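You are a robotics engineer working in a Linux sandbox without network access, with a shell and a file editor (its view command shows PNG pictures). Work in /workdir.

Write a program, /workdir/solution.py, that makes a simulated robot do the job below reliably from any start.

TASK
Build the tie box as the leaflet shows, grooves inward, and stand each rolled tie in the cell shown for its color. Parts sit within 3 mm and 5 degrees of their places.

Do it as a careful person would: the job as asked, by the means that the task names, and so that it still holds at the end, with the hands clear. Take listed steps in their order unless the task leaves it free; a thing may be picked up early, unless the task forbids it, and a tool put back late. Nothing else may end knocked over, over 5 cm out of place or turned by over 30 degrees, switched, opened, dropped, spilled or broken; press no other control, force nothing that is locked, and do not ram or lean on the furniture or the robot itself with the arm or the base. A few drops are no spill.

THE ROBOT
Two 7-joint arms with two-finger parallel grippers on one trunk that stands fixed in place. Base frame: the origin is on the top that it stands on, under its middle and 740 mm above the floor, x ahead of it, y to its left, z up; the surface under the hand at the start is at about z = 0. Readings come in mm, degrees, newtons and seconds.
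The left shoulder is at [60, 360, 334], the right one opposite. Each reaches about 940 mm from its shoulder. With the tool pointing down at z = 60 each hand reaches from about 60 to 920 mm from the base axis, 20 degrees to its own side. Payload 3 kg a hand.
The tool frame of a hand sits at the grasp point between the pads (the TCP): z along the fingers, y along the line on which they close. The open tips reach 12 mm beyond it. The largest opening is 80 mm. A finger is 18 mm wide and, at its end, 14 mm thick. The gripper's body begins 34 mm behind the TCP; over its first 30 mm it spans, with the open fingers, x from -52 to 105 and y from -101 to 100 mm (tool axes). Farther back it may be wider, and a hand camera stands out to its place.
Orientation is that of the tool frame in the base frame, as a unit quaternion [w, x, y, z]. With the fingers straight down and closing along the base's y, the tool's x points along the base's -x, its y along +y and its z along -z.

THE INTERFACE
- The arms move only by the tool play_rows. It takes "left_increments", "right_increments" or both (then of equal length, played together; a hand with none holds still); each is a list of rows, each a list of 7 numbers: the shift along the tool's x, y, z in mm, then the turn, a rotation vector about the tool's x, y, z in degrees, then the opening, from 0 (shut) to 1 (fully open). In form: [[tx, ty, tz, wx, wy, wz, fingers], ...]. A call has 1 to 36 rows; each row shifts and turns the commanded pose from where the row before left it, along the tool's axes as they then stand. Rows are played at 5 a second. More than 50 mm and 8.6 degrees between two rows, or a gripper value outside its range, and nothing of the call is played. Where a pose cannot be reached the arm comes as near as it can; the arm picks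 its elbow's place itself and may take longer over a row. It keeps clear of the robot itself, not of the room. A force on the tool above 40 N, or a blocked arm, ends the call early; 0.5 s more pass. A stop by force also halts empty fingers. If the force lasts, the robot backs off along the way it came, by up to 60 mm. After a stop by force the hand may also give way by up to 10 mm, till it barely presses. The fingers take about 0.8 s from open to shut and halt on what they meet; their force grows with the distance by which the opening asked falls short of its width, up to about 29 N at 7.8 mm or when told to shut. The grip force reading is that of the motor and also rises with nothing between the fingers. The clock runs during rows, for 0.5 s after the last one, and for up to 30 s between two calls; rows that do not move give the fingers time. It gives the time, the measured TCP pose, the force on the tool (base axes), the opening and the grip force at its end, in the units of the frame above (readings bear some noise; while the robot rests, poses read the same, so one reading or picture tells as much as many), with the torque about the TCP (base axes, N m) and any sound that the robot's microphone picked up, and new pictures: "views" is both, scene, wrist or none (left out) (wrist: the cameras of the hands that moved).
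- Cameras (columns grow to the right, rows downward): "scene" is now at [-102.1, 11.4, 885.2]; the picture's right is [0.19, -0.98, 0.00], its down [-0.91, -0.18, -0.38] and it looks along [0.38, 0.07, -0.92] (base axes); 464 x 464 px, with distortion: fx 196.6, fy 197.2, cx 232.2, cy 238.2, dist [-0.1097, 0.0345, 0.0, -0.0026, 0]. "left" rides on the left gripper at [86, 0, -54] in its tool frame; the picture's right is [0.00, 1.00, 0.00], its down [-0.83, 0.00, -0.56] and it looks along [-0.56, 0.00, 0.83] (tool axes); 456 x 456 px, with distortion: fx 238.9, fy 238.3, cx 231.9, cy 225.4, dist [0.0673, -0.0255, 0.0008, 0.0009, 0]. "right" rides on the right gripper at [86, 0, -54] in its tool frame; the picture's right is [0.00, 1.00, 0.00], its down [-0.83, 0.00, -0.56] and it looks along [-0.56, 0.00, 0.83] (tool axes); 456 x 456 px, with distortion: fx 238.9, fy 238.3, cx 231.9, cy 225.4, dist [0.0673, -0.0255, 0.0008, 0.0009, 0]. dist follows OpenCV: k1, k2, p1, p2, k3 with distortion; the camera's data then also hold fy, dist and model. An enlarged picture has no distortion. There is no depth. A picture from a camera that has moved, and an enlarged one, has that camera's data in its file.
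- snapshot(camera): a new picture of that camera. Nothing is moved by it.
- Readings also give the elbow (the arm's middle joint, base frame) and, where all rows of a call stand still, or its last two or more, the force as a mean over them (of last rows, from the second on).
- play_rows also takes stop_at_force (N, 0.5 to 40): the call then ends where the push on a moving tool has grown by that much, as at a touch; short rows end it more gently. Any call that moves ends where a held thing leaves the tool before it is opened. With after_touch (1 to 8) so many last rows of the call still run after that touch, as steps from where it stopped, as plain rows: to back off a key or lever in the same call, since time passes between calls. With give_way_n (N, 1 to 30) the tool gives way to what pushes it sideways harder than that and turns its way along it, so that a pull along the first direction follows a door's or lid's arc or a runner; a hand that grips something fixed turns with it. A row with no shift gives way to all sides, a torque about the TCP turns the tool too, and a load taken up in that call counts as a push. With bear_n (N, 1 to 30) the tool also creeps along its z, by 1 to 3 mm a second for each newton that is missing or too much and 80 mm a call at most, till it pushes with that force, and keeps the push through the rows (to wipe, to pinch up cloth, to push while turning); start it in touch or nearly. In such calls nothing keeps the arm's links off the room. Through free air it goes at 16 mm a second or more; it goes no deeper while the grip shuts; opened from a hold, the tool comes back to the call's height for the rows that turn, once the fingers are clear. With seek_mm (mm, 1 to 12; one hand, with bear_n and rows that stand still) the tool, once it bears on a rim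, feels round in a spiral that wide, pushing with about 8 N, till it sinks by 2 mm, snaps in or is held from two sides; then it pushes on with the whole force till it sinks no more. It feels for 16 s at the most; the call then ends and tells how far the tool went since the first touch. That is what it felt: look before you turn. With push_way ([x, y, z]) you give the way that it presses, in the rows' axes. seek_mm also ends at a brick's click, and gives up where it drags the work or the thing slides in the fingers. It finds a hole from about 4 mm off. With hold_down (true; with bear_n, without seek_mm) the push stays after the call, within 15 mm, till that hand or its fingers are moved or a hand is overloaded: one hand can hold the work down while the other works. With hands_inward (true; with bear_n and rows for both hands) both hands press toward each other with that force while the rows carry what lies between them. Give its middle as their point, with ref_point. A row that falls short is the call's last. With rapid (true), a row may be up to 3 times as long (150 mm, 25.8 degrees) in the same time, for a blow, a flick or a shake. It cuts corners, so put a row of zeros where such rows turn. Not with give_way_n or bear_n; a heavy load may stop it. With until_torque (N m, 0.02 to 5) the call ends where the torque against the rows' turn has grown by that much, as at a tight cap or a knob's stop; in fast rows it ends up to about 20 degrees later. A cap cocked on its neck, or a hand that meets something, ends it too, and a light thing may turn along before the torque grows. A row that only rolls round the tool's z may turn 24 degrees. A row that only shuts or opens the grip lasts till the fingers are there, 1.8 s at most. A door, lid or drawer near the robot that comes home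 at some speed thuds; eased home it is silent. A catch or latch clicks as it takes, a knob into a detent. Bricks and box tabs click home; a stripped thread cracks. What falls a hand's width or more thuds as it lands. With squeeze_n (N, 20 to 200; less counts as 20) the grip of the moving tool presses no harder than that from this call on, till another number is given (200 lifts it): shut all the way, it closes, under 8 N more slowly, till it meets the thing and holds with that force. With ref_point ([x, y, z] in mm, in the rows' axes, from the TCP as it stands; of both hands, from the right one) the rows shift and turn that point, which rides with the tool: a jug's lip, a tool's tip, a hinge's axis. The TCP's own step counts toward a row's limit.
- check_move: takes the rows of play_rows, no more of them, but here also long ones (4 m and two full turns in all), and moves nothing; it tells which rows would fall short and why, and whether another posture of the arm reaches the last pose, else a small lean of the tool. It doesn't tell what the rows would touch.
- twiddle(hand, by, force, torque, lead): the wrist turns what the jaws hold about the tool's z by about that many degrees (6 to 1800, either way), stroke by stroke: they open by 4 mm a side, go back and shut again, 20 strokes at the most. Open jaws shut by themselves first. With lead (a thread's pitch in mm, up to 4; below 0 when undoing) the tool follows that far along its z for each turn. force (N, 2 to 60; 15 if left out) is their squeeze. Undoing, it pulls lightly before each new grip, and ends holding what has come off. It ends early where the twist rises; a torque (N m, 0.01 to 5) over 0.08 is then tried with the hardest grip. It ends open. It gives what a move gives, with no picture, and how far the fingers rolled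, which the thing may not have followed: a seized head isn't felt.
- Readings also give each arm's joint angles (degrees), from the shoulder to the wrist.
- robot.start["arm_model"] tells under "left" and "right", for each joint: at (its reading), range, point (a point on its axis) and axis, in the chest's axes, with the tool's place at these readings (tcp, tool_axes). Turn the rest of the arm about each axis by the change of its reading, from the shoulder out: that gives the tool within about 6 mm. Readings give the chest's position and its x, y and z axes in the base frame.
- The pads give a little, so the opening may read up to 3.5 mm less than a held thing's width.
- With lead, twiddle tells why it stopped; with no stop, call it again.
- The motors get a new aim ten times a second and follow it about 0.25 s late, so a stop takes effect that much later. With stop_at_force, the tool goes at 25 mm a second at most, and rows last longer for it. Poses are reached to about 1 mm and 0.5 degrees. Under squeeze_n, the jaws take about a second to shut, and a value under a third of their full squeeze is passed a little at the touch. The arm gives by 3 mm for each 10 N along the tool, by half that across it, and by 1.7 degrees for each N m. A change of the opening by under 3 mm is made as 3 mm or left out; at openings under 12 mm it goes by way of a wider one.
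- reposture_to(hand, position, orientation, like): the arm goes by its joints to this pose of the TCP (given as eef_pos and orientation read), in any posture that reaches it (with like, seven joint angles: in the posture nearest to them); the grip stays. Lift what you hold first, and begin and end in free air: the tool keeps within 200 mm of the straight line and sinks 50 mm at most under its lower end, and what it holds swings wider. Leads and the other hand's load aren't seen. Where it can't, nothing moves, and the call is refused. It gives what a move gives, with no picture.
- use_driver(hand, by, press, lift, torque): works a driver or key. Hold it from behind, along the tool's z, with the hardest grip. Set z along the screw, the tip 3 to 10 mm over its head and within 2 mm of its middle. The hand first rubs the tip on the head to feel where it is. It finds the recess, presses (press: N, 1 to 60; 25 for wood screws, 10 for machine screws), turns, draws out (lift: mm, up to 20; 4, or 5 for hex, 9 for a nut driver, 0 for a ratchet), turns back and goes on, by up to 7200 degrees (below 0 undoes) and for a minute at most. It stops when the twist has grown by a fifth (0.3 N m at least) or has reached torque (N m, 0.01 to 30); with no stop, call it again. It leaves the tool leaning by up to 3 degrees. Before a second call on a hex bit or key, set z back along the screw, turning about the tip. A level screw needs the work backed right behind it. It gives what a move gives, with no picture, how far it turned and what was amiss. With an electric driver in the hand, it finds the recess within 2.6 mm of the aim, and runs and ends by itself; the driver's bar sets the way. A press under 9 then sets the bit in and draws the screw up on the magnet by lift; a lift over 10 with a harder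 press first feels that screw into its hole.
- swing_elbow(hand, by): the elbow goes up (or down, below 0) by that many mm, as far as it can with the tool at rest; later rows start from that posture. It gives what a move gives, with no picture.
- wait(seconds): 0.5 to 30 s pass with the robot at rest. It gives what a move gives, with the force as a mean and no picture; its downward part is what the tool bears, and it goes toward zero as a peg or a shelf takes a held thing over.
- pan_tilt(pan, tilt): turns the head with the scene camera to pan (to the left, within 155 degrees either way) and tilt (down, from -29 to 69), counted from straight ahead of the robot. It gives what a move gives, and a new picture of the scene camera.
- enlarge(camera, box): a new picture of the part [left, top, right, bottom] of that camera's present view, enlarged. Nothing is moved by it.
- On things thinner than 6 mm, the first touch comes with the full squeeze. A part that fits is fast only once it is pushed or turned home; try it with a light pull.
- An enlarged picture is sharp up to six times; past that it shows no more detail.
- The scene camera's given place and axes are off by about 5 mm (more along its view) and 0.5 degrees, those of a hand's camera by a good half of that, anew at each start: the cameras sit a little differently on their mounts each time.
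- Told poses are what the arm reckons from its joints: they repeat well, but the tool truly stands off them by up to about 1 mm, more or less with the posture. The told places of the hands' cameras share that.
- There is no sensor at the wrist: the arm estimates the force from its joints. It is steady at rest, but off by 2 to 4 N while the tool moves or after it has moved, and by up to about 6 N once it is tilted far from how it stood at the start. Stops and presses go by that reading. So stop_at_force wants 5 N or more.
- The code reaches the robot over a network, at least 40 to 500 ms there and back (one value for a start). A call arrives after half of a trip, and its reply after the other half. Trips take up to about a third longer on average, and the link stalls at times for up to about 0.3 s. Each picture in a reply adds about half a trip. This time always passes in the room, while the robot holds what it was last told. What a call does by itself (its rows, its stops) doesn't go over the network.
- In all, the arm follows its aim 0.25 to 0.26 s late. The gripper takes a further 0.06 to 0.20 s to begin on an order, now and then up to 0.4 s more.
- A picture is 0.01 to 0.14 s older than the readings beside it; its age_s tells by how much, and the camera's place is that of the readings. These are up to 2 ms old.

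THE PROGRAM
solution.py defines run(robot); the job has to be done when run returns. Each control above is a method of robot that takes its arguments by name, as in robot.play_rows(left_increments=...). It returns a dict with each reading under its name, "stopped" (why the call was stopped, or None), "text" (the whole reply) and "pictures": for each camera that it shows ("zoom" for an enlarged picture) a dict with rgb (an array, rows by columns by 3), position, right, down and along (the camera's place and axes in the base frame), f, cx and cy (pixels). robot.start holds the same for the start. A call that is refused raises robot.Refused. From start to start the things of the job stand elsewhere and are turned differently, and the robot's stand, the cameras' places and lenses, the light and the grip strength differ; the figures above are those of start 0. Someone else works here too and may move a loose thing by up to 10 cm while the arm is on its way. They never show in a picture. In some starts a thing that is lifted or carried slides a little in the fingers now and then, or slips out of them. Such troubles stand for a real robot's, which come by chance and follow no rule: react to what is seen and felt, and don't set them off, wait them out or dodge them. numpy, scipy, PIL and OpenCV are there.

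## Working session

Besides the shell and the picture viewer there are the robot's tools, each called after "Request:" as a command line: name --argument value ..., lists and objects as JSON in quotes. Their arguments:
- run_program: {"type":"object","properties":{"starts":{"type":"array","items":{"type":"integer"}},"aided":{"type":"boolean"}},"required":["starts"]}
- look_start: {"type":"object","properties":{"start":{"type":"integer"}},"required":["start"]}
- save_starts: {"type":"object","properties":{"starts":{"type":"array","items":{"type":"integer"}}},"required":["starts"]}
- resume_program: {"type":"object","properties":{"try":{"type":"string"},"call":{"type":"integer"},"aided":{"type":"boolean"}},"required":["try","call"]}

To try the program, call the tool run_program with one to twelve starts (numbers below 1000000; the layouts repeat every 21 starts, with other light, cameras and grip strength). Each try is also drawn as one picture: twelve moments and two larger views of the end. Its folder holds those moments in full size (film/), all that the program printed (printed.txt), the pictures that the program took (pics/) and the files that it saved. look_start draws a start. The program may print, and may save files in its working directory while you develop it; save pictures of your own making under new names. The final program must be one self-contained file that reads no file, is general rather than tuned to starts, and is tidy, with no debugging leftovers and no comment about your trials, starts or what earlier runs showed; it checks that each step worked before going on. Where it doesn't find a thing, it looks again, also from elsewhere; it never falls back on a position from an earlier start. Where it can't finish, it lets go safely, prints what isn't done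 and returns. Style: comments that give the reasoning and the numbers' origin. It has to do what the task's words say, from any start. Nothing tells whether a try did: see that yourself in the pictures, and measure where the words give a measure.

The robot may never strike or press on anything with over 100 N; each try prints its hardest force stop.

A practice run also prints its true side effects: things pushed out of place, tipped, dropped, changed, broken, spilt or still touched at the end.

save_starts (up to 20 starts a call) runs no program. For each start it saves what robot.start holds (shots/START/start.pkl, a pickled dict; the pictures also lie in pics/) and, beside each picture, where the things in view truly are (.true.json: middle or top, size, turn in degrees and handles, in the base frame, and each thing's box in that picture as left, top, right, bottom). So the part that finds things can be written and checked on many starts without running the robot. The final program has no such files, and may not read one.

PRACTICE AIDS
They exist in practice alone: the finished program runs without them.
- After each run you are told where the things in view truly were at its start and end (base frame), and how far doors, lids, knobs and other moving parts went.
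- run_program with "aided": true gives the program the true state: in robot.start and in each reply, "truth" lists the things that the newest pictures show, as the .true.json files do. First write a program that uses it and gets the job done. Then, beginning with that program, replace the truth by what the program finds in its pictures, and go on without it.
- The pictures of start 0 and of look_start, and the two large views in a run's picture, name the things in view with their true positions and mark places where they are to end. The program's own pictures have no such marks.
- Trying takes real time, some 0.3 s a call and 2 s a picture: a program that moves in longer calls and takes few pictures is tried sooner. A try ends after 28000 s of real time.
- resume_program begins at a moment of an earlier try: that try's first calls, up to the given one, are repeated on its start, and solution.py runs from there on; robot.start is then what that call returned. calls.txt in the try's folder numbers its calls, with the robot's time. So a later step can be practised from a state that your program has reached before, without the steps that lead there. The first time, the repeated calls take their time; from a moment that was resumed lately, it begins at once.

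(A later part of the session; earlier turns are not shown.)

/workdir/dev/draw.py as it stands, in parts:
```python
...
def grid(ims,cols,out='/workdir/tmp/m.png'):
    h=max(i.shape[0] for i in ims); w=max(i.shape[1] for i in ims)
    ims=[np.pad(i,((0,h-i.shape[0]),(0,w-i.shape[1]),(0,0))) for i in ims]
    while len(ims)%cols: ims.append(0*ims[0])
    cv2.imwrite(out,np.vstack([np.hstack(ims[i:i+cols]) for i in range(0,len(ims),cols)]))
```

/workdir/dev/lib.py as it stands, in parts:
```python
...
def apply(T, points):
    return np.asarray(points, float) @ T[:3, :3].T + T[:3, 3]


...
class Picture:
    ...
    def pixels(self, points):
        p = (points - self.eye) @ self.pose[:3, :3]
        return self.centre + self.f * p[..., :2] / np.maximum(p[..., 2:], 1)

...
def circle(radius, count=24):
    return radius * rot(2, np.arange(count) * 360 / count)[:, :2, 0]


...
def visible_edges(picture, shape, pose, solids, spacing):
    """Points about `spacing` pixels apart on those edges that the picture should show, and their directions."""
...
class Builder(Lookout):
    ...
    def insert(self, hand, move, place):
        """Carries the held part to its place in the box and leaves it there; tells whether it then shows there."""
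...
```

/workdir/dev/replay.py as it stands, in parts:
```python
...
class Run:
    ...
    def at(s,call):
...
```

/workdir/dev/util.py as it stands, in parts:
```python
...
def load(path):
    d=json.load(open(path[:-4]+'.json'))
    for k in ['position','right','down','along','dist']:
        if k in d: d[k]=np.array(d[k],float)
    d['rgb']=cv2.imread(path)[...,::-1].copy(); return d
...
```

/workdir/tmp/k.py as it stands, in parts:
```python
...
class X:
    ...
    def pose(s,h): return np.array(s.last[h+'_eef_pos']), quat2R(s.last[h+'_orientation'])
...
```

View /workdir/tmp/m.png

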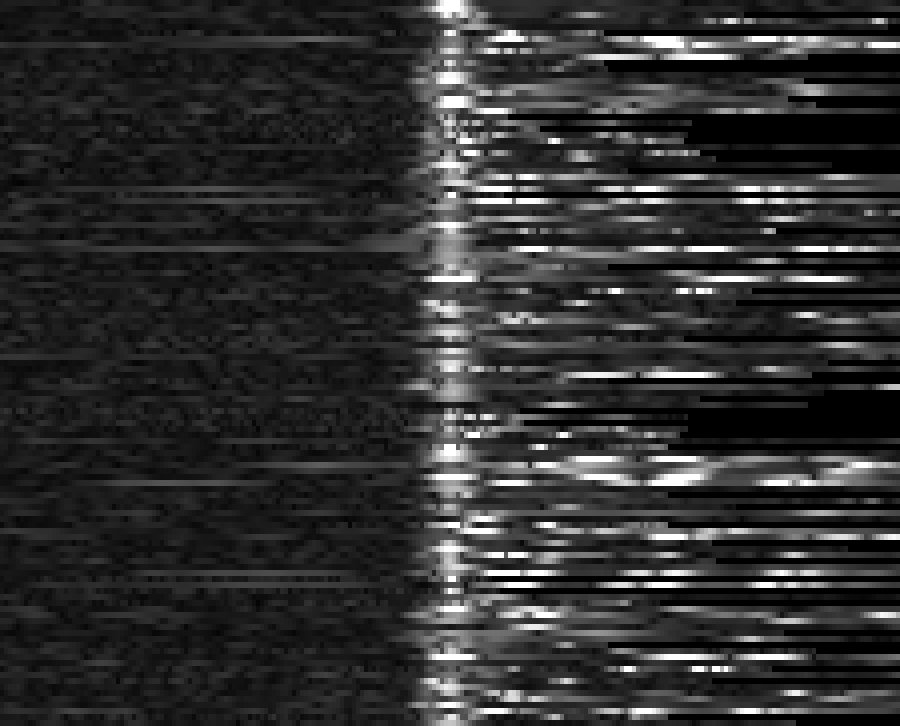

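```bash
cd /workdir && cat > tmp/ends2.py <<'E'
import pickle,numpy as np,cv2
from scipy.ndimage import gaussian_filter1d
rows=pickle.load(open('tmp/ends.pkl','rb'))
ins=[];pk=[]
for r in rows:
    g,xs=r['g'],r['xs']
    ins.append(g[xs<-1.5].max()); pk.append(g[np.abs(xs)<.6].max())
    th=2.2
    i=np.flatnonzero((g[1:-1]>th)&(g[1:-1]>g[:-2])&(g[1:-1]>=g[2:]))
    r['off']=xs[i[0]+1] if len(i) else np.nan; r['pk']=g[i[0]+1] if len(i) else 0
print('inside max',np.percentile(ins,[50,90,97,99,100]).round(2),'end',np.percentile(pk,[1,3,5,10,20,50]).round(2))
prev=None
for r,a,b in zip(rows,ins,pk):
    if not abs(r['off'])<.7 and (r['first'] or prev is None or not abs(prev-r['off'])<.7) : print(r['run'],r['call'],r['name'],'first'*r['first'],'off %.1f pk %.1f'%(r['off'],r['pk']),'in %.1f end %.1f'%(a,b),'pitch %.1f share %.2f lean %.0f z %.0f'%(r['pitch'],r['share'],r['lean'],r['z']))
    prev=r['off']
E
python tmp/ends2.py
```

```text
inside max [ 0.52  1.93  4.22  9.85 29.22] end [0.   0.11 0.2  0.36 1.62 5.67]
020_start21 212 long wall  off -0.8 pk 7.4 in 1.8 end 4.3 pitch 0.7 share 0.97 lean 20 z 18
020_start21 252 long wall  off -7.6 pk 3.2 in 3.2 end 2.5 pitch 0.5 share 0.95 lean 30 z 18
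020_start21 284 short wall  off -0.9 pk 7.4 in 2.5 end 5.7 pitch 0.7 share 0.99 lean 10 z 19
020_start21 337 short wall  off -2.6 pk 23.6 in 23.6 end 2.7 pitch 1.2 share 0.99 lean -0 z 18
020_start21 361 long divider  off 4.6 pk 4.8 in 0.3 end 0.3 pitch -3.6 share 0.94 lean 30 z 76
020_start21 372 long divider  off 8.1 pk 4.6 in 0.3 end 0.1 pitch -6.0 share 0.93 lean 30 z 70
020_start21 374 long divider  off 9.1 pk 4.3 in 0.2 end 0.2 pitch -6.7 share 0.94 lean 30 z 79
020_start21 387 long divider  off 7.6 pk 4.3 in 0.3 end 0.2 pitch -5.3 share 0.76 lean 30 z 76
020_start21 390 long divider  off 5.8 pk 5.9 in 0.2 end 0.2 pitch -3.9 share 0.90 lean 30 z 69
020_start21 396 long divider  off nan pk 0.0 in 0.4 end 0.2 pitch 3.9 share 0.87 lean 30 z 43
020_start21 398 long divider  off nan pk 0.0 in 0.2 end 0.1 pitch 8.5 share 0.66 lean 30 z 43
020_start21 400 long divider  off nan pk 0.0 in 0.3 end 0.1 pitch 7.5 share 0.60 lean 30 z 43
020_start21 402 long divider  off nan pk 0.0 in 0.2 end 0.2 pitch 4.1 share 0.59 lean 30 z 43
020_start21 404 long divider  off nan pk 0.0 in 0.3 end 0.1 pitch 2.6 share 0.59 lean 30 z 42
020_start21 406 long divider  off nan pk 0.0 in 0.3 end 0.3 pitch 3.7 share 0.57 lean 30 z 41
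020_start21 408 long divider  off nan pk 0.0 in 0.3 end 0.1 pitch 4.2 share 0.61 lean 30 z 40
020_start21 410 long divider  off nan pk 0.0 in 0.2 end 0.1 pitch 3.8 share 0.59 lean 30 z 40
020_start21 412 long divider  off nan pk 0.0 in 0.2 end 0.1 pitch 2.5 share 0.57 lean 30 z 40
020_start21 414 long divider  off nan pk 0.0 in 0.3 end 0.3 pitch 4.9 share 0.60 lean 30 z 39
020_start21 416 long divider  off nan pk 0.0 in 0.3 end 0.3 pitch 3.7 share 0.54 lean 30 z 39
020_start21 418 long divider  off nan pk 0.0 in 0.3 end 0.2 pitch -1.7 share 0.56 lean 30 z 40
020_start21 420 long divider  off nan pk 0.0 in 0.3 end 0.2 pitch 3.3 share 0.58 lean 30 z 38
020_start21 422 long divider  off nan pk 0.0 in 0.2 end 0.1 pitch 3.4 share 0.56 lean 30 z 37
020_start21 424 long divider  off nan pk 0.0 in 0.2 end 0.1 pitch -1.6 share 0.55 lean 30 z 38
020_start21 426 long divider  off nan pk 0.0 in 0.2 end 0.2 pitch -0.0 share 0.55 lean 30 z 36
020_start21 428 long divider  off nan pk 0.0 in 0.2 end 0.1 pitch 2.3 share 0.55 lean 30 z 35
020_start21 435 long divider  off nan pk 0.0 in 0.3 end 0.3 pitch 12.7 share 0.94 lean 30 z 59
020_start21 489 long divider  off -1.8 pk 3.2 in 3.2 end 7.7 pitch 1.0 share 0.96 lean 0 z 17
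020_start21 522 cross divider  off -1.9 pk 3.0 in 3.0 end 24.8 pitch 0.5 share 0.94 lean 32 z 65
020_start21 524 cross divider  off -0.9 pk 3.5 in 2.0 end 25.3 pitch 0.7 share 0.89 lean 32 z 66
020_start21 532 cross divider  off -2.8 pk 5.6 in 6.3 end 6.4 pitch -1.7 share 1.00 lean 32 z 18
020_start21 575 cross divider  off 1.9 pk 4.4 in 0.5 end 0.4 pitch -2.0 share 0.87 lean 19 z 66
020_start21 579 cross divider  off 8.1 pk 13.0 in 0.6 end 0.3 pitch -1.4 share 0.86 lean 19 z 67
020_start21 582 cross divider  off 3.1 pk 4.3 in 0.8 end 0.2 pitch -0.4 share 0.86 lean 19 z 66
020_start22 231 long wall  off -1.4 pk 2.4 in 2.0 end 29.1 pitch 0.2 share 0.99 lean 10 z 18
020_start22 251 long wall first off 5.0 pk 10.3 in 0.3 end 2.2 pitch 0.1 share 0.73 lean 30 z 89
020_start22 261 long wall  off 1.1 pk 10.9 in 0.2 end 7.6 pitch -0.0 share 0.82 lean 33 z 79
020_start22 271 long wall  off -1.0 pk 3.0 in 2.1 end 3.6 pitch -3.6 share 0.77 lean 33 z 24
020_start22 273 long wall  off -1.8 pk 2.5 in 2.5 end 10.0 pitch -6.5 share 0.85 lean 33 z 25
020_start22 289 long wall  off -1.0 pk 3.1 in 0.7 end 13.1 pitch -6.2 share 0.73 lean 33 z 31
020_start22 299 long wall  off -1.0 pk 16.7 in 4.1 end 25.7 pitch -5.9 share 0.74 lean 33 z 31
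020_start22 387 short wall first off -0.8 pk 2.6 in 0.3 end 3.6 pitch -0.3 share 0.93 lean -0 z 90
020_start24 216 long wall  off -0.8 pk 2.5 in 1.3 end 2.0 pitch 1.5 share 0.88 lean 30 z 17
020_start24 235 long wall first off -0.9 pk 4.1 in 0.5 end 17.0 pitch 0.3 share 0.89 lean 30 z 89
020_start24 267 long wall  off 6.4 pk 10.3 in 1.8 end 1.2 pitch 1.3 share 0.95 lean 30 z 18
020_start24 313 short wall  off 0.9 pk 16.0 in 0.9 end 8.9 pitch 0.2 share 0.70 lean 30 z 73
020_start24 358 short wall  off 1.8 pk 14.1 in 0.6 end 2.2 pitch 1.1 share 0.94 lean 20 z 76
020_start24 381 long divider first off -0.8 pk 2.4 in 0.4 end 16.2 pitch -0.2 share 0.97 lean 30 z 90
020_start24 385 long divider  off -0.8 pk 3.3 in 0.6 end 16.4 pitch 0.0 share 0.94 lean 30 z 69
020_start24 395 long divider  off -3.9 pk 3.4 in 3.4 end 9.2 pitch 0.7 share 0.94 lean 30 z 19
020_start24 428 cross divider  off -1.9 pk 2.5 in 2.5 end 4.4 pitch -0.5 share 1.00 lean 30 z 18
020_start24 469 cross divider  off 1.5 pk 21.2 in 0.6 end 2.2 pitch -2.1 share 0.82 lean 30 z 42
020_start24 471 cross divider  off -2.5 pk 2.6 in 2.6 end 2.9 pitch -1.5 share 1.00 lean 30 z 18
020_start26 383 long divider  off -3.9 pk 2.3 in 3.1 end 7.5 pitch 1.1 share 0.99 lean 0 z 18
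020_start26 405 cross divider  off nan pk 0.0 in 0.8 end 0.3 pitch 1.3 share 0.86 lean 0 z 77
020_start26 407 cross divider  off nan pk 0.0 in 0.8 end 0.5 pitch 1.4 share 0.86 lean 0 z 69
020_start26 419 cross divider  off nan pk 0.0 in 0.7 end 1.1 pitch 0.3 share 0.90 lean 0 z 68
020_start26 421 cross divider  off nan pk 0.0 in 0.8 end 0.6 pitch 0.4 share 0.86 lean 0 z 67
020_start26 423 cross divider  off nan pk 0.0 in 0.6 end 2.1 pitch 0.3 share 0.97 lean 0 z 63
020_start26 425 cross divider  off -1.2 pk 4.8 in 4.1 end 1.1 pitch 1.8 share 1.00 lean 0 z 18
020_start26 457 cross divider  off -1.5 pk 3.5 in 3.1 end 10.1 pitch 1.4 share 1.00 lean 0 z 18
020_start31 236 long wall  off -1.5 pk 2.2 in 2.2 end 5.1 pitch 0.8 share 0.98 lean 10 z 18
020_start31 275 long wall  off -5.0 pk 2.5 in 3.8 end 2.5 pitch -0.0 share 0.97 lean 30 z 18
020_start31 294 short wall first off -0.8 pk 3.0 in 0.3 end 7.4 pitch -0.2 share 0.95 lean 0 z 90
020_start31 330 short wall  off -0.9 pk 2.5 in 0.7 end 2.9 pitch 0.1 share 0.93 lean 20 z 86
020_start31 336 short wall  off 1.9 pk 18.4 in 0.8 end 2.0 pitch -0.8 share 0.94 lean 20 z 74
020_start31 338 short wall  off -2.0 pk 2.9 in 2.9 end 6.9 pitch -1.8 share 0.90 lean 20 z 18
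020_start31 376 long divider  off -2.1 pk 3.8 in 3.8 end 5.5 pitch 0.9 share 0.97 lean 30 z 19
020_start31 395 cross divider first off 1.6 pk 22.2 in 1.2 end 2.3 pitch 0.3 share 0.92 lean 30 z 89
020_start31 408 cross divider  off 1.9 pk 33.2 in 1.1 end 2.9 pitch -0.3 share 0.96 lean 30 z 65
020_start31 448 cross divider  off 2.1 pk 10.4 in 0.6 end 0.3 pitch -0.7 share 0.72 lean 30 z 59
020_start31 541 cross divider  off 1.6 pk 16.8 in 1.2 end 1.7 pitch 0.7 share 0.99 lean 30 z 76
020_start31 549 cross divider  off 1.9 pk 26.5 in 1.0 end 2.1 pitch 0.9 share 0.96 lean 30 z 66
020_start31 557 cross divider  off 2.0 pk 27.9 in 0.9 end 2.4 pitch -1.2 share 0.96 lean 30 z 64
020_start31 561 cross divider  off 1.5 pk 27.1 in 0.9 end 2.1 pitch -2.5 share 0.96 lean 30 z 42
020_start33 215 long wall  off -2.4 pk 2.6 in 2.6 end 1.7 pitch 0.7 share 0.99 lean 20 z 18
020_start33 239 long wall first off 13.1 pk 4.9 in 0.6 end 1.9 pitch 0.1 share 0.88 lean -10 z 90
020_start33 252 long wall  off 12.1 pk 5.3 in 0.4 end 2.1 pitch 0.3 share 0.86 lean -10 z 74
020_start33 254 long wall  off -8.8 pk 10.0 in 10.0 end 0.5 pitch -0.0 share 0.88 lean -10 z 18
020_start33 376 short wall first off -0.9 pk 2.8 in 0.4 end 8.6 pitch -0.1 share 0.97 lean -0 z 89
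020_start33 424 long divider  off -0.8 pk 4.6 in 3.6 end 4.4 pitch -1.3 share 1.00 lean 30 z 19
020_start33 460 cross divider  off -4.2 pk 13.0 in 13.0 end 1.7 pitch 0.2 share 1.00 lean -0 z 18
020_start33 484 cross divider  off 2.8 pk 13.6 in 1.2 end 1.9 pitch 0.3 share 0.98 lean 30 z 76
020_start33 492 cross divider  off 2.9 pk 13.6 in 1.0 end 1.9 pitch 0.4 share 0.99 lean 30 z 76
020_start33 520 cross divider  off -0.8 pk 6.1 in 4.6 end 14.9 pitch -3.4 share 1.00 lean 30 z 18
020_start34 242 long wall  off -3.4 pk 2.6 in 2.6 end 31.5 pitch 0.2 share 0.90 lean 10 z 19
020_start34 269 short wall  off -0.8 pk 2.3 in 0.4 end 19.4 pitch 0.2 share 0.87 lean 0 z 86
020_start34 287 short wall  off -0.8 pk 2.3 in 0.3 end 3.9 pitch 0.2 share 0.84 lean 0 z 77
020_start34 391 long divider  off -1.0 pk 2.5 in 0.9 end 34.6 pitch 1.0 share 0.95 lean 30 z 76
020_start34 401 long divider  off -3.9 pk 2.9 in 3.7 end 17.9 pitch 1.2 share 0.88 lean 30 z 19
020_start34 425 cross divider first off nan pk 0.0 in 0.7 end 1.6 pitch 0.1 share 0.93 lean 0 z 90
020_start34 427 cross divider  off nan pk 0.0 in 0.7 end 0.3 pitch 1.0 share 0.88 lean 0 z 76
020_start34 430 cross divider  off nan pk 0.0 in 0.5 end 0.5 pitch 2.7 share 0.76 lean 0 z 75
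020_start34 432 cross divider  off nan pk 0.0 in 0.8 end 0.2 pitch 2.9 share 0.76 lean 0 z 76
020_start34 434 cross divider  off nan pk 0.0 in 0.8 end 0.3 pitch 3.8 share 0.80 lean 0 z 76
020_start34 437 cross divider  off nan pk 0.0 in 0.6 end 0.1 pitch 3.5 share 0.80 lean 0 z 76
020_start34 439 cross divider  off nan pk 0.0 in 0.5 end 0.2 pitch 2.9 share 0.76 lean 0 z 69
020_start34 442 cross divider  off nan pk 0.0 in 0.8 end 0.2 pitch 3.1 share 0.80 lean 0 z 67
020_start34 447 cross divider  off nan pk 0.0 in 0.7 end 0.2 pitch 2.7 share 0.76 lean 0 z 67
020_start34 449 cross divider  off nan pk 0.0 in 0.7 end 0.2 pitch 3.5 share 0.85 lean 0 z 62
020_start34 451 cross divider  off nan pk 0.0 in 0.7 end 0.3 pitch -2.5 share 0.83 lean 0 z 37
020_start34 453 cross divider  off 9.0 pk 5.5 in 0.6 end 0.3 pitch -3.3 share 0.78 lean 0 z 35
020_start34 457 cross divider  off 4.9 pk 2.2 in 1.1 end 0.1 pitch -3.6 share 0.78 lean 0 z 34
020_start34 459 cross divider  off 8.1 pk 2.7 in 0.6 end 0.3 pitch -3.4 share 0.78 lean 0 z 34
020_start34 461 cross divider  off 10.0 pk 7.4 in 0.7 end 0.6 pitch -2.2 share 0.83 lean 0 z 33
020_start34 463 cross divider  off 8.9 pk 2.3 in 0.7 end 0.3 pitch -2.1 share 0.82 lean 0 z 33
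020_start34 465 cross divider  off nan pk 0.0 in 0.5 end 0.7 pitch -3.8 share 0.78 lean 0 z 34
020_start34 467 cross divider  off 7.8 pk 2.3 in 0.7 end 0.6 pitch -3.5 share 0.78 lean 0 z 33
020_start34 469 cross divider  off nan pk 0.0 in 0.7 end 1.9 pitch -7.6 share 0.86 lean 0 z 35
020_start34 471 cross divider  off 4.5 pk 2.2 in 0.5 end 0.6 pitch -5.9 share 0.85 lean 0 z 33
020_start34 473 cross divider  off 6.0 pk 3.4 in 0.6 end 1.3 pitch -6.4 share 0.87 lean 0 z 33
020_start34 475 cross divider  off nan pk 0.0 in 0.6 end 0.5 pitch -6.3 share 0.85 lean 0 z 33
020_start34 477 cross divider  off 7.9 pk 2.9 in 0.5 end 0.6 pitch -6.3 share 0.83 lean 0 z 33
020_start34 481 cross divider  off 6.5 pk 2.4 in 0.5 end 0.8 pitch -6.0 share 0.83 lean 0 z 33
020_start34 483 cross divider  off nan pk 0.0 in 0.6 end 1.1 pitch -6.4 share 0.85 lean 0 z 33
020_start34 495 cross divider  off 5.9 pk 7.3 in 0.9 end 1.0 pitch -9.4 share 0.67 lean 0 z 61
020_start34 518 cross divider first off 2.2 pk 4.8 in 0.5 end 1.6 pitch 0.7 share 0.88 lean -0 z 90
020_start34 529 cross divider  off 1.0 pk 2.8 in 0.6 end 2.0 pitch 0.8 share 0.87 lean -0 z 67
020_start34 555 cross divider first off nan pk 0.0 in 0.5 end 1.0 pitch 0.9 share 0.85 lean -0 z 90
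020_start34 557 cross divider  off nan pk 0.0 in 0.8 end 0.8 pitch 1.5 share 0.84 lean -0 z 76
020_start34 559 cross divider  off nan pk 0.0 in 0.6 end 0.8 pitch 0.8 share 0.85 lean -0 z 77
020_start34 562 cross divider  off nan pk 0.0 in 0.7 end 1.2 pitch 1.5 share 0.85 lean -0 z 76
020_start34 567 cross divider  off nan pk 0.0 in 0.6 end 1.1 pitch 1.3 share 0.87 lean -0 z 76
020_start34 569 cross divider  off nan pk 0.0 in 0.8 end 1.2 pitch 1.2 share 0.88 lean -0 z 69
020_start34 571 cross divider  off nan pk 0.0 in 0.7 end 1.2 pitch 1.1 share 0.87 lean -0 z 67
020_start34 573 cross divider  off nan pk 0.0 in 0.5 end 1.0 pitch 1.4 share 0.85 lean -0 z 63
020_start34 575 cross divider  off -4.0 pk 5.4 in 5.4 end 0.8 pitch 0.6 share 0.88 lean -0 z 19
020_start35 237 long wall  off 0.8 pk 2.7 in 1.6 end 2.6 pitch 0.9 share 0.94 lean 10 z 18
020_start35 277 long wall  off -5.0 pk 2.3 in 2.3 end 3.5 pitch 0.8 share 0.99 lean 30 z 18
020_start35 319 short wall  off -3.8 pk 2.5 in 2.5 end 7.8 pitch 1.3 share 0.97 lean 10 z 18
020_start35 344 short wall first off 2.0 pk 9.2 in 0.6 end 1.4 pitch 0.5 share 0.90 lean 20 z 90
020_start35 355 short wall  off 2.8 pk 2.7 in 0.3 end 1.8 pitch 0.5 share 0.91 lean 20 z 86
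020_start35 357 short wall  off 2.0 pk 3.0 in 0.7 end 2.1 pitch 0.6 share 0.86 lean 20 z 86
020_start35 366 short wall  off -5.9 pk 3.2 in 3.2 end 19.4 pitch 1.2 share 0.94 lean 20 z 18
020_start36 329 long wall  off 4.5 pk 2.2 in 1.9 end 2.0 pitch 0.7 share 0.96 lean 30 z 18
020_start36 393 short wall first off 2.1 pk 4.0 in 0.6 end 0.5 pitch 1.1 share 0.81 lean 30 z 90
020_start36 411 short wall  off 2.2 pk 8.0 in 0.8 end 1.7 pitch 1.1 share 0.91 lean 30 z 76
020_start36 417 short wall  off -6.1 pk 2.5 in 2.5 end 26.0 pitch 0.9 share 0.92 lean 30 z 19
020_start36 492 cross divider  off -7.6 pk 9.1 in 9.1 end 0.4 pitch -1.3 share 1.00 lean -10 z 19
022_start22 238 long wall  off -1.4 pk 3.0 in 2.4 end 20.3 pitch 0.2 share 0.99 lean 10 z 18
022_start22 260 long wall first off 4.6 pk 10.9 in 0.3 end 2.2 pitch 0.2 share 0.92 lean 30 z 89
022_start22 263 long wall  off 1.8 pk 10.2 in 0.3 end 2.1 pitch 0.3 share 0.94 lean 30 z 86
022_start22 277 long wall  off 1.8 pk 5.0 in 1.9 end 2.2 pitch -1.2 share 0.93 lean 30 z 18
022_start22 306 short wall first off -0.9 pk 2.3 in 0.5 end 4.5 pitch -0.5 share 0.93 lean 0 z 90
022_start22 348 short wall first off -0.9 pk 5.7 in 0.6 end 5.7 pitch -0.1 share 0.97 lean 10 z 90
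022_start22 363 short wall  off -4.4 pk 13.7 in 13.7 end 0.4 pitch -0.6 share 1.00 lean 10 z 19
022_start22 402 long divider  off -1.8 pk 2.4 in 2.4 end 5.7 pitch -0.1 share 0.93 lean 30 z 19
022_start22 476 cross divider first off 3.4 pk 6.6 in 0.4 end 0.2 pitch -1.8 share 0.96 lean 30 z 89
022_start22 490 cross divider  off 3.0 pk 5.3 in 0.5 end 0.3 pitch 0.1 share 0.96 lean 30 z 64
022_start22 492 cross divider  off 4.0 pk 7.2 in 0.6 end 0.3 pitch -0.3 share 0.97 lean 30 z 69
022_start22 499 cross divider  off nan pk 0.0 in 0.4 end 0.3 pitch 1.5 share 0.67 lean 30 z 32
022_start22 501 cross divider  off nan pk 0.0 in 0.4 end 0.2 pitch 1.2 share 0.67 lean 30 z 37
022_start22 503 cross divider  off nan pk 0.0 in 0.6 end 0.0 pitch 1.8 share 0.62 lean 13 z 36
022_start22 505 cross divider  off nan pk 0.0 in 0.4 end 0.0 pitch 3.9 share 0.61 lean 13 z 41
022_start22 507 cross divider  off nan pk 0.0 in 0.4 end 0.0 pitch 0.7 share 0.62 lean 13 z 32
022_start22 509 cross divider  off nan pk 0.0 in 0.4 end 0.0 pitch 0.4 share 0.58 lean 13 z 39
022_start22 511 cross divider  off nan pk 0.0 in 0.0 end 0.0 pitch 0.7 share 0.67 lean 4 z 26
022_start22 513 cross divider  off nan pk 0.0 in 0.0 end 0.0 pitch 0.8 share 0.66 lean 4 z 32
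< truncated lines 160-163 >
...divider  off nan pk 0.0 in 0.0 end 0.0 pitch 1.1 share 0.65 lean -4 z 39
022_start22 523 cross divider  off nan pk 0.0 in 0.0 end 0.0 pitch 0.2 share 0.99 lean -12 z 41
022_start22 525 cross divider  off nan pk 0.0 in 0.0 end 0.0 pitch 0.3 share 0.99 lean -12 z 46
022_start22 527 cross divider  off nan pk 0.0 in 0.0 end 0.0 pitch 0.4 share 0.99 lean -12 z 47
022_start22 529 cross divider  off nan pk 0.0 in 0.0 end 0.0 pitch 0.7 share 0.99 lean -12 z 52
022_start22 531 cross divider  off nan pk 0.0 in 0.0 end 0.0 pitch 0.7 share 0.99 lean -12 z 46
022_start22 533 cross divider  off nan pk 0.0 in 0.0 end 0.0 pitch 0.8 share 0.99 lean -12 z 52
022_start22 545 cross divider  off nan pk 0.0 in 0.0 end 0.0 pitch -0.0 share 0.99 lean -12 z 64
022_start26 370 short wall first off -0.8 pk 2.8 in 0.4 end 7.7 pitch -0.1 share 0.92 lean 0 z 90
022_start26 433 long divider  off -3.2 pk 2.7 in 4.1 end 10.3 pitch 0.7 share 0.95 lean 0 z 18
022_start26 454 cross divider first off nan pk 0.0 in 0.6 end 1.9 pitch 0.9 share 0.97 lean 0 z 90
022_start26 456 cross divider  off nan pk 0.0 in 1.1 end 1.9 pitch 0.1 share 0.97 lean 0 z 76
022_start26 465 cross divider  off nan pk 0.0 in 0.9 end 2.1 pitch 0.0 share 0.99 lean 0 z 76
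022_start26 467 cross divider  off nan pk 0.0 in 1.0 end 2.1 pitch 0.1 share 0.98 lean 0 z 70
022_start26 469 cross divider  off nan pk 0.0 in 1.0 end 1.7 pitch 0.1 share 0.96 lean 0 z 67
022_start26 471 cross divider  off nan pk 0.0 in 0.7 end 2.1 pitch 0.9 share 0.98 lean 0 z 63
022_start26 473 cross divider  off -1.8 pk 6.2 in 6.2 end 0.9 pitch 1.6 share 1.00 lean 0 z 18
022_start26 510 cross divider  off -0.9 pk 2.3 in 0.3 end 18.7 pitch -0.1 share 0.96 lean 0 z 67
022_start26 516 cross divider  off -0.9 pk 9.0 in 4.1 end 10.7 pitch 1.4 share 0.99 lean 0 z 18
022_start27 251 long wall  off -1.2 pk 5.1 in 2.5 end 2.8 pitch 0.8 share 0.98 lean 20 z 18
022_start27 276 long wall  off -1.0 pk 3.9 in 0.5 end 20.0 pitch 0.4 share 0.90 lean 30 z 86
022_start27 286 long wall  off -0.9 pk 7.9 in 1.4 end 22.2 pitch 0.5 share 0.93 lean 30 z 86
022_start27 299 long wall  off -1.0 pk 4.6 in 0.7 end 20.2 pitch 0.4 share 0.93 lean 30 z 86
022_start27 316 long wall  off -1.0 pk 9.6 in 1.9 end 23.1 pitch 0.7 share 0.95 lean 30 z 85
022_start27 322 long wall  off -1.0 pk 3.9 in 0.4 end 20.1 pitch 0.3 share 0.93 lean 30 z 86
022_start27 336 long wall  off -1.6 pk 4.7 in 4.7 end 5.2 pitch -0.8 share 0.99 lean 30 z 18
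022_start27 357 short wall first off 1.1 pk 2.7 in 1.6 end 2.0 pitch -0.6 share 0.94 lean 20 z 90
022_start27 365 short wall  off 3.0 pk 9.4 in 1.3 end 2.0 pitch -0.6 share 0.93 lean 20 z 86
022_start27 370 short wall  off 2.2 pk 5.5 in 1.2 end 1.9 pitch -0.5 share 0.93 lean 20 z 77
022_start27 372 short wall  off 1.4 pk 4.4 in 1.5 end 1.8 pitch -1.3 share 0.96 lean 20 z 73
022_start27 376 short wall  off -1.6 pk 3.7 in 3.7 end 15.8 pitch -0.7 share 0.97 lean 20 z 26
022_start27 378 short wall  off -6.5 pk 3.3 in 3.3 end 28.4 pitch 0.2 share 0.99 lean 20 z 18
022_start27 407 short wall  off 1.6 pk 2.3 in 0.4 end 1.8 pitch -0.5 share 0.98 lean 20 z 85
022_start27 413 short wall  off 2.5 pk 7.9 in 0.4 end 2.1 pitch -0.2 share 0.92 lean 20 z 85
022_start27 417 short wall  off 2.4 pk 7.3 in 0.3 end 1.2 pitch 0.6 share 0.92 lean 20 z 76
022_start27 424 short wall  off -7.4 pk 2.4 in 5.9 end 26.4 pitch -1.0 share 0.94 lean 20 z 18
022_start27 466 long divider  off -2.6 pk 3.7 in 3.7 end 4.8 pitch -0.4 share 0.92 lean 30 z 19
022_start27 508 cross divider  off 2.6 pk 21.5 in 0.9 end 0.5 pitch -1.4 share 0.86 lean 30 z 64
022_start27 510 cross divider  off -1.0 pk 6.0 in 5.2 end 6.5 pitch -1.0 share 1.00 lean 30 z 19
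022_start27 551 cross divider  off 2.5 pk 16.2 in 2.3 end 4.9 pitch -1.4 share 1.00 lean 30 z 18
022_start29 288 long wall first off nan pk 0.0 in 0.4 end 1.5 pitch -0.5 share 0.87 lean -10 z 91
022_start29 290 long wall  off -1.0 pk 4.0 in 1.0 end 1.5 pitch -0.5 share 0.94 lean -10 z 86
022_start29 300 long wall  off -8.4 pk 17.5 in 17.5 end 0.3 pitch -0.5 share 0.91 lean -10 z 18
022_start29 334 short wall  off -1.4 pk 3.1 in 2.6 end 7.7 pitch 0.2 share 0.99 lean 10 z 18
022_start29 377 short wall  off -4.0 pk 2.6 in 2.6 end 10.5 pitch 3.1 share 0.95 lean 30 z 17
022_start29 398 long divider first off 1.0 pk 12.8 in 0.3 end 2.7 pitch -1.5 share 0.82 lean 20 z 90
022_start29 406 long divider  off 1.1 pk 10.1 in 0.3 end 2.7 pitch -1.3 share 0.92 lean 23 z 63
022_start29 408 long divider  off -0.9 pk 5.3 in 3.5 end 16.9 pitch -5.1 share 1.00 lean 23 z 22
022_start29 412 long divider  off -3.6 pk 4.7 in 4.7 end 17.5 pitch -7.8 share 1.00 lean 23 z 21
022_start29 416 long divider  off -2.5 pk 5.8 in 10.5 end 19.6 pitch -10.1 share 1.00 lean 23 z 22
022_start29 420 long divider  off -4.8 pk 4.9 in 22.7 end 6.2 pitch -12.9 share 1.00 lean 23 z 21
022_start29 422 long divider  off -1.2 pk 21.8 in 10.4 end 5.3 pitch -13.7 share 1.00 lean 23 z 27
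022_start29 424 long divider  off -4.5 pk 5.2 in 21.4 end 15.5 pitch -14.0 share 1.00 lean 23 z 21
022_start29 426 long divider  off -1.9 pk 18.8 in 18.8 end 0.3 pitch -14.0 share 0.98 lean 23 z 27
022_start29 428 long divider  off -4.1 pk 6.5 in 25.5 end 18.9 pitch -14.3 share 1.00 lean 23 z 22
022_start29 430 long divider  off -1.9 pk 18.2 in 18.2 end 0.5 pitch -14.4 share 0.97 lean 23 z 27
022_start29 521 long divider  off -1.8 pk 3.6 in 3.6 end 18.6 pitch 0.4 share 0.96 lean 0 z 18
022_start29 542 cross divider first off 0.9 pk 18.0 in 0.6 end 10.3 pitch 0.9 share 0.91 lean 30 z 89
022_start29 624 cross divider first off 1.0 pk 2.2 in 0.6 end 1.4 pitch -0.5 share 0.92 lean 20 z 90
022_start29 666 cross divider  off -1.0 pk 5.4 in 2.6 end 3.4 pitch 4.4 share 0.94 lean 20 z 57
022_start29 670 cross divider  off -11.8 pk 8.3 in 8.3 end 0.3 pitch 6.1 share 0.68 lean 9 z 52
022_start29 674 cross divider  off nan pk 0.0 in 0.4 end 0.2 pitch 4.1 share 0.59 lean -8 z 55
022_start29 676 cross divider  off nan pk 0.0 in 0.2 end 0.1 pitch 5.2 share 0.62 lean -8 z 62
022_start29 678 cross divider  off nan pk 0.0 in 0.3 end 0.2 pitch 1.4 share 0.72 lean -20 z 64
022_start29 680 cross divider  off -13.1 pk 7.5 in 7.5 end 0.3 pitch 4.1 share 0.79 lean -20 z 66
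022_start29 682 cross divider  off 7.5 pk 4.1 in 0.1 end 0.2 pitch 3.9 share 0.67 lean -28 z 62
022_start29 686 cross divider  off nan pk 0.0 in 0.4 end 0.2 pitch 2.4 share 0.47 lean -28 z 54
022_start29 688 cross divider  off 13.2 pk 2.7 in 0.5 end 0.1 pitch 0.9 share 0.77 lean -49 z 53
022_start29 690 cross divider  off 8.1 pk 4.4 in 0.6 end 0.5 pitch 0.1 share 0.89 lean -53 z 54
022_start29 694 cross divider  off 6.8 pk 3.4 in 0.5 end 0.2 pitch -0.1 share 0.83 lean -53 z 60
022_start29 698 cross divider  off 2.2 pk 3.5 in 0.5 end 0.1 pitch -0.2 share 0.86 lean -53 z 54
022_start31 236 long wall  off -1.4 pk 2.4 in 2.3 end 5.0 pitch 0.3 share 0.97 lean 10 z 17
022_start31 273 long wall  off -4.0 pk 2.8 in 3.3 end 4.0 pitch -0.3 share 0.97 lean 30 z 18
022_start31 297 short wall  off -0.9 pk 2.8 in 1.1 end 3.1 pitch 0.7 share 0.93 lean 10 z 86
022_start31 349 short wall  off -2.1 pk 6.5 in 6.5 end 7.4 pitch -0.4 share 0.97 lean 10 z 18
022_start31 382 long divider  off -2.8 pk 3.7 in 3.7 end 12.0 pitch -0.3 share 0.93 lean 30 z 19
022_start31 423 cross divider  off 1.8 pk 20.1 in 1.0 end 8.2 pitch -2.7 share 0.90 lean 30 z 49
022_start31 454 cross divider  off 2.2 pk 6.1 in 1.4 end 0.3 pitch 0.5 share 0.74 lean 30 z 63
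022_start31 525 cross divider first off 1.0 pk 2.7 in 0.9 end 1.2 pitch 0.9 share 0.92 lean 30 z 90
022_start31 533 cross divider  off 2.4 pk 20.0 in 0.7 end 1.6 pitch -1.4 share 0.86 lean 30 z 76
022_start31 540 cross divider  off 2.1 pk 18.9 in 1.0 end 1.4 pitch -3.5 share 0.90 lean 30 z 64
022_start31 585 cross divider  off 2.9 pk 4.6 in 0.5 end 0.4 pitch -0.0 share 0.75 lean 30 z 63
022_start31 622 cross divider  off -1.5 pk 2.4 in 1.4 end 3.9 pitch 0.8 share 0.99 lean 0 z 18
022_start32 270 long wall first off 1.5 pk 5.6 in 0.4 end 1.6 pitch -1.1 share 0.94 lean 20 z 90
022_start32 286 long wall  off 1.5 pk 7.0 in 0.4 end 1.4 pitch -1.2 share 0.94 lean 20 z 80
022_start32 306 long wall  off 1.6 pk 6.9 in 0.4 end 1.4 pitch -1.9 share 0.85 lean 20 z 80
022_start32 341 long wall  off 1.2 pk 6.6 in 0.4 end 2.2 pitch -1.0 share 0.94 lean 20 z 79
022_start32 365 long wall  off -8.9 pk 5.4 in 5.4 end 0.7 pitch 1.2 share 0.42 lean 6 z 52
022_start32 367 long wall  off 10.5 pk 4.1 in 1.5 end 0.4 pitch -0.2 share 0.23 lean -12 z 58
022_start32 381 long wall  off 3.8 pk 3.8 in 1.7 end 0.3 pitch 0.0 share 0.37 lean -25 z 63
022_start32 475 long wall  off -1.0 pk 5.9 in 4.3 end 11.4 pitch -2.7 share 0.99 lean 20 z 19
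022_start32 496 short wall first off -0.9 pk 3.8 in 0.5 end 4.5 pitch -0.3 share 0.95 lean 30 z 89
022_start32 572 short wall  off -4.4 pk 2.4 in 2.5 end 2.8 pitch -1.1 share 1.00 lean 30 z 18
022_start32 594 long divider first off 2.5 pk 10.4 in 0.3 end 0.4 pitch -4.0 share 0.78 lean 30 z 92
022_start32 598 long divider  off 3.6 pk 9.2 in 0.4 end 0.4 pitch -5.3 share 0.73 lean 30 z 76
022_start32 601 long divider  off 4.4 pk 9.2 in 0.4 end 0.2 pitch -6.2 share 0.72 lean 30 z 76
022_start32 620 long divider  off 2.4 pk 3.4 in 0.3 end 0.1 pitch 11.8 share 0.88 lean 30 z 45
022_start32 624 long divider  off 1.4 pk 5.4 in 0.6 end 0.2 pitch 18.8 share 0.67 lean 30 z 45
022_start32 628 long divider  off -2.2 pk 4.6 in 4.6 end 0.4 pitch 10.0 share 0.61 lean 3 z 44
022_start32 630 long divider  off -8.6 pk 2.4 in 2.4 end 0.3 pitch 9.0 share 0.52 lean 3 z 53
022_start32 632 long divider  off -13.0 pk 5.8 in 5.8 end 0.4 pitch 0.0 share 0.42 lean -15 z 49
022_start32 636 long divider  off nan pk 0.0 in 0.0 end 0.0 pitch -0.0 share 0.69 lean -38 z 44
022_start32 638 long divider  off nan pk 0.0 in 0.0 end 0.0 pitch -0.0 share 0.58 lean -38 z 49
022_start32 640 long divider  off nan pk 0.0 in 0.0 end 0.0 pitch -0.1 share 0.74 lean -41 z 49
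022_start32 642 long divider  off nan pk 0.0 in 0.0 end 0.0 pitch -0.3 share 0.68 lean -41 z 55
022_start32 644 long divider  off nan pk 0.0 in 0.0 end 0.0 pitch -0.4 share 0.74 lean -41 z 49
022_start32 646 long divider  off nan pk 0.0 in 0.0 end 0.0 pitch -0.1 share 0.66 lean -41 z 55
022_start32 648 long divider  off nan pk 0.0 in 0.0 end 0.0 pitch -0.3 share 0.75 lean -41 z 49
022_start32 650 long divider  off nan pk 0.0 in 0.0 end 0.0 pitch -0.3 share 0.63 lean -41 z 54
022_start34 238 long wall  off 1.4 pk 2.8 in 2.0 end 1.4 pitch 0.5 share 0.99 lean 30 z 19
022_start34 287 long wall  off -4.5 pk 2.3 in 2.3 end 21.6 pitch 0.3 share 0.98 lean 10 z 18
022_start34 319 short wall  off -0.8 pk 2.2 in 0.5 end 12.4 pitch 0.0 share 0.87 lean -0 z 85
022_start34 415 long divider  off -1.0 pk 2.4 in 0.8 end 37.3 pitch 1.2 share 0.89 lean 30 z 66
022_start34 419 long divider  off -1.1 pk 4.8 in 4.4 end 14.2 pitch 0.8 share 0.97 lean 30 z 19
022_start34 445 cross divider first off nan pk 0.0 in 0.7 end 1.6 pitch 0.4 share 0.93 lean -0 z 90
022_start34 447 cross divider  off nan pk 0.0 in 0.6 end 0.3 pitch 1.4 share 0.88 lean -0 z 75
022_start34 449 cross divider  off nan pk 0.0 in 0.6 end 1.3 pitch 0.6 share 0.93 lean -0 z 77
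022_start34 456 cross divider  off nan pk 0.0 in 0.5 end 0.3 pitch 1.7 share 0.89 lean -0 z 76
022_start34 458 cross divider  off nan pk 0.0 in 0.5 end 1.5 pitch 0.6 share 0.92 lean -0 z 70
022_start34 460 cross divider  off nan pk 0.0 in 0.7 end 1.3 pitch 0.7 share 0.90 lean -0 z 80
022_start34 462 cross divider  off nan pk 0.0 in 0.5 end 1.4 pitch 0.6 share 0.91 lean -0 z 76
022_start34 464 cross divider  off nan pk 0.0 in 0.5 end 1.3 pitch 0.7 share 0.90 lean -0 z 69
022_start34 468 cross divider  off nan pk 0.0 in 0.6 end 1.6 pitch 0.6 share 0.91 lean -0 z 67
022_start34 470 cross divider  off nan pk 0.0 in 0.5 end 0.1 pitch 2.6 share 0.84 lean -0 z 64
022_start34 472 cross divider  off nan pk 0.0 in 0.6 end 0.5 pitch 2.5 share 0.88 lean -0 z 68
022_start34 475 cross divider  off nan pk 0.0 in 0.6 end 0.2 pitch 3.0 share 0.87 lean -0 z 65
022_start34 477 cross divider  off nan pk 0.0 in 0.6 end 0.2 pitch 3.9 share 0.84 lean -0 z 61
022_start34 479 cross divider  off -4.9 pk 5.8 in 5.8 end 1.1 pitch 0.5 share 0.89 lean -0 z 22
022_start34 491 cross divider  off -1.2 pk 6.2 in 4.0 end 1.0 pitch 0.2 share 0.98 lean -0 z 21
022_start34 495 cross divider  off -0.8 pk 3.1 in 2.0 end 2.1 pitch -0.0 share 0.98 lean -0 z 21
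022_start34 499 cross divider  off -0.8 pk 4.6 in 0.9 end 3.7 pitch -0.4 share 1.00 lean -0 z 20
022_start34 503 cross divider  off -0.8 pk 4.4 in 0.9 end 4.3 pitch -0.7 share 0.98 lean -0 z 21
022_start34 507 cross divider  off -1.1 pk 4.6 in 2.7 end 0.5 pitch -0.8 share 1.00 lean -0 z 20
022_start34 524 cross divider  off -1.0 pk 4.3 in 1.5 end 2.3 pitch -1.5 share 0.81 lean -0 z 64
022_start34 562 cross divider first off 2.0 pk 4.5 in 0.6 end 2.1 pitch -0.4 share 0.91 lean -0 z 90
022_start34 567 cross divider  off 1.5 pk 2.5 in 0.4 end 2.1 pitch -0.1 share 0.88 lean -0 z 76
022_start34 575 cross divider  off 0.8 pk 2.7 in 0.6 end 1.9 pitch 0.1 share 0.84 lean -0 z 67
022_start34 577 cross divider  off 2.5 pk 7.0 in 0.4 end 1.3 pitch 1.2 share 0.84 lean -0 z 63
022_start34 579 cross divider  off -2.5 pk 2.6 in 2.6 end 3.1 pitch 1.5 share 0.93 lean -0 z 19
022_start34 613 cross divider  off nan pk 0.0 in 1.0 end 2.0 pitch 0.4 share 0.93 lean 0 z 63
022_start34 615 cross divider  off -3.8 pk 7.6 in 7.6 end 0.3 pitch -0.2 share 0.98 lean 0 z 19
022_start35 268 long wall  off -5.4 pk 2.4 in 2.4 end 1.7 pitch 0.6 share 0.99 lean 30 z 18
022_start35 305 short wall  off -4.2 pk 2.7 in 2.7 end 16.6 pitch 1.3 share 1.00 lean 10 z 19
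022_start35 340 short wall first off 2.0 pk 8.9 in 0.5 end 1.6 pitch 0.4 share 0.93 lean 20 z 90
022_start35 353 short wall  off -5.9 pk 2.9 in 2.9 end 18.1 pitch 1.0 share 0.98 lean 20 z 18
022_start35 407 long divider first off -0.8 pk 4.2 in 0.4 end 13.4 pitch -0.2 share 0.93 lean 30 z 91
022_start35 425 long divider  off -1.9 pk 5.4 in 5.4 end 8.6 pitch 0.1 share 0.96 lean 30 z 20
022_start35 450 cross divider first off 1.5 pk 15.0 in 0.9 end 1.5 pitch 0.5 share 0.95 lean 30 z 90
022_start35 467 cross divider  off -1.6 pk 2.5 in 2.5 end 17.0 pitch 1.4 share 0.94 lean 31 z 25
022_start35 471 cross divider  off -1.5 pk 3.8 in 3.7 end 12.5 pitch 2.0 share 0.95 lean 31 z 25
022_start35 475 cross divider  off -2.0 pk 4.2 in 4.2 end 11.3 pitch 1.8 share 0.95 lean 31 z 24
022_start35 489 cross divider  off -2.8 pk 2.5 in 2.9 end 14.3 pitch 1.7 share 0.86 lean 31 z 30
022_start35 491 cross divider  off -1.9 pk 3.9 in 3.9 end 12.4 pitch 1.4 share 0.86 lean 31 z 25
022_start35 506 cross divider  off 1.4 pk 5.6 in 0.5 end 2.0 pitch -2.1 share 0.80 lean 31 z 64
022_start35 578 cross divider  off -2.2 pk 2.2 in 2.2 end 10.0 pitch 2.5 share 1.00 lean 0 z 20
022_start35 633 cross divider  off -2.2 pk 3.8 in 3.8 end 9.5 pitch 1.6 share 0.99 lean 30 z 20
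```

```bash
cd /workdir && cat > tmp/z.py <<'E'
import sys; sys.path.insert(0,'dev')
from replay import *
ims=[]
for a in sys.argv[1:]:
    run,c=a.split(':'); r=Run(run); j,h,p=r.at(int(c))
    im=np.clip(p.rgb[:330,180:270,::-1]*1.4,0,255).astype(np.uint8); im=cv2.resize(im,None,fx=2.6,fy=2.6,interpolation=cv2.INTER_CUBIC)
    T=h.pose@h.gripped
    pts,_=visible_edges(p,h.held.shape,T,[],9)
    for u,v in (p.pixels(apply(T,pts))-(180,0)+.5)*2.6-.5: cv2.circle(im,(int(round(u)),int(round(v))),0,(255,255,0),-1)
    cv2.putText(im,a[2:].replace('_start',' '),(2,12),0,.45,(0,255,255)); ims.append(im)
grid(ims,len(ims))
E
OMP_NUM_THREADS=1 python tmp/z.py 020_start21:361 020_start21:372 022_start32:594 022_start22:476 022_start34:447 022_start29:624
```

```text
(no output)
```

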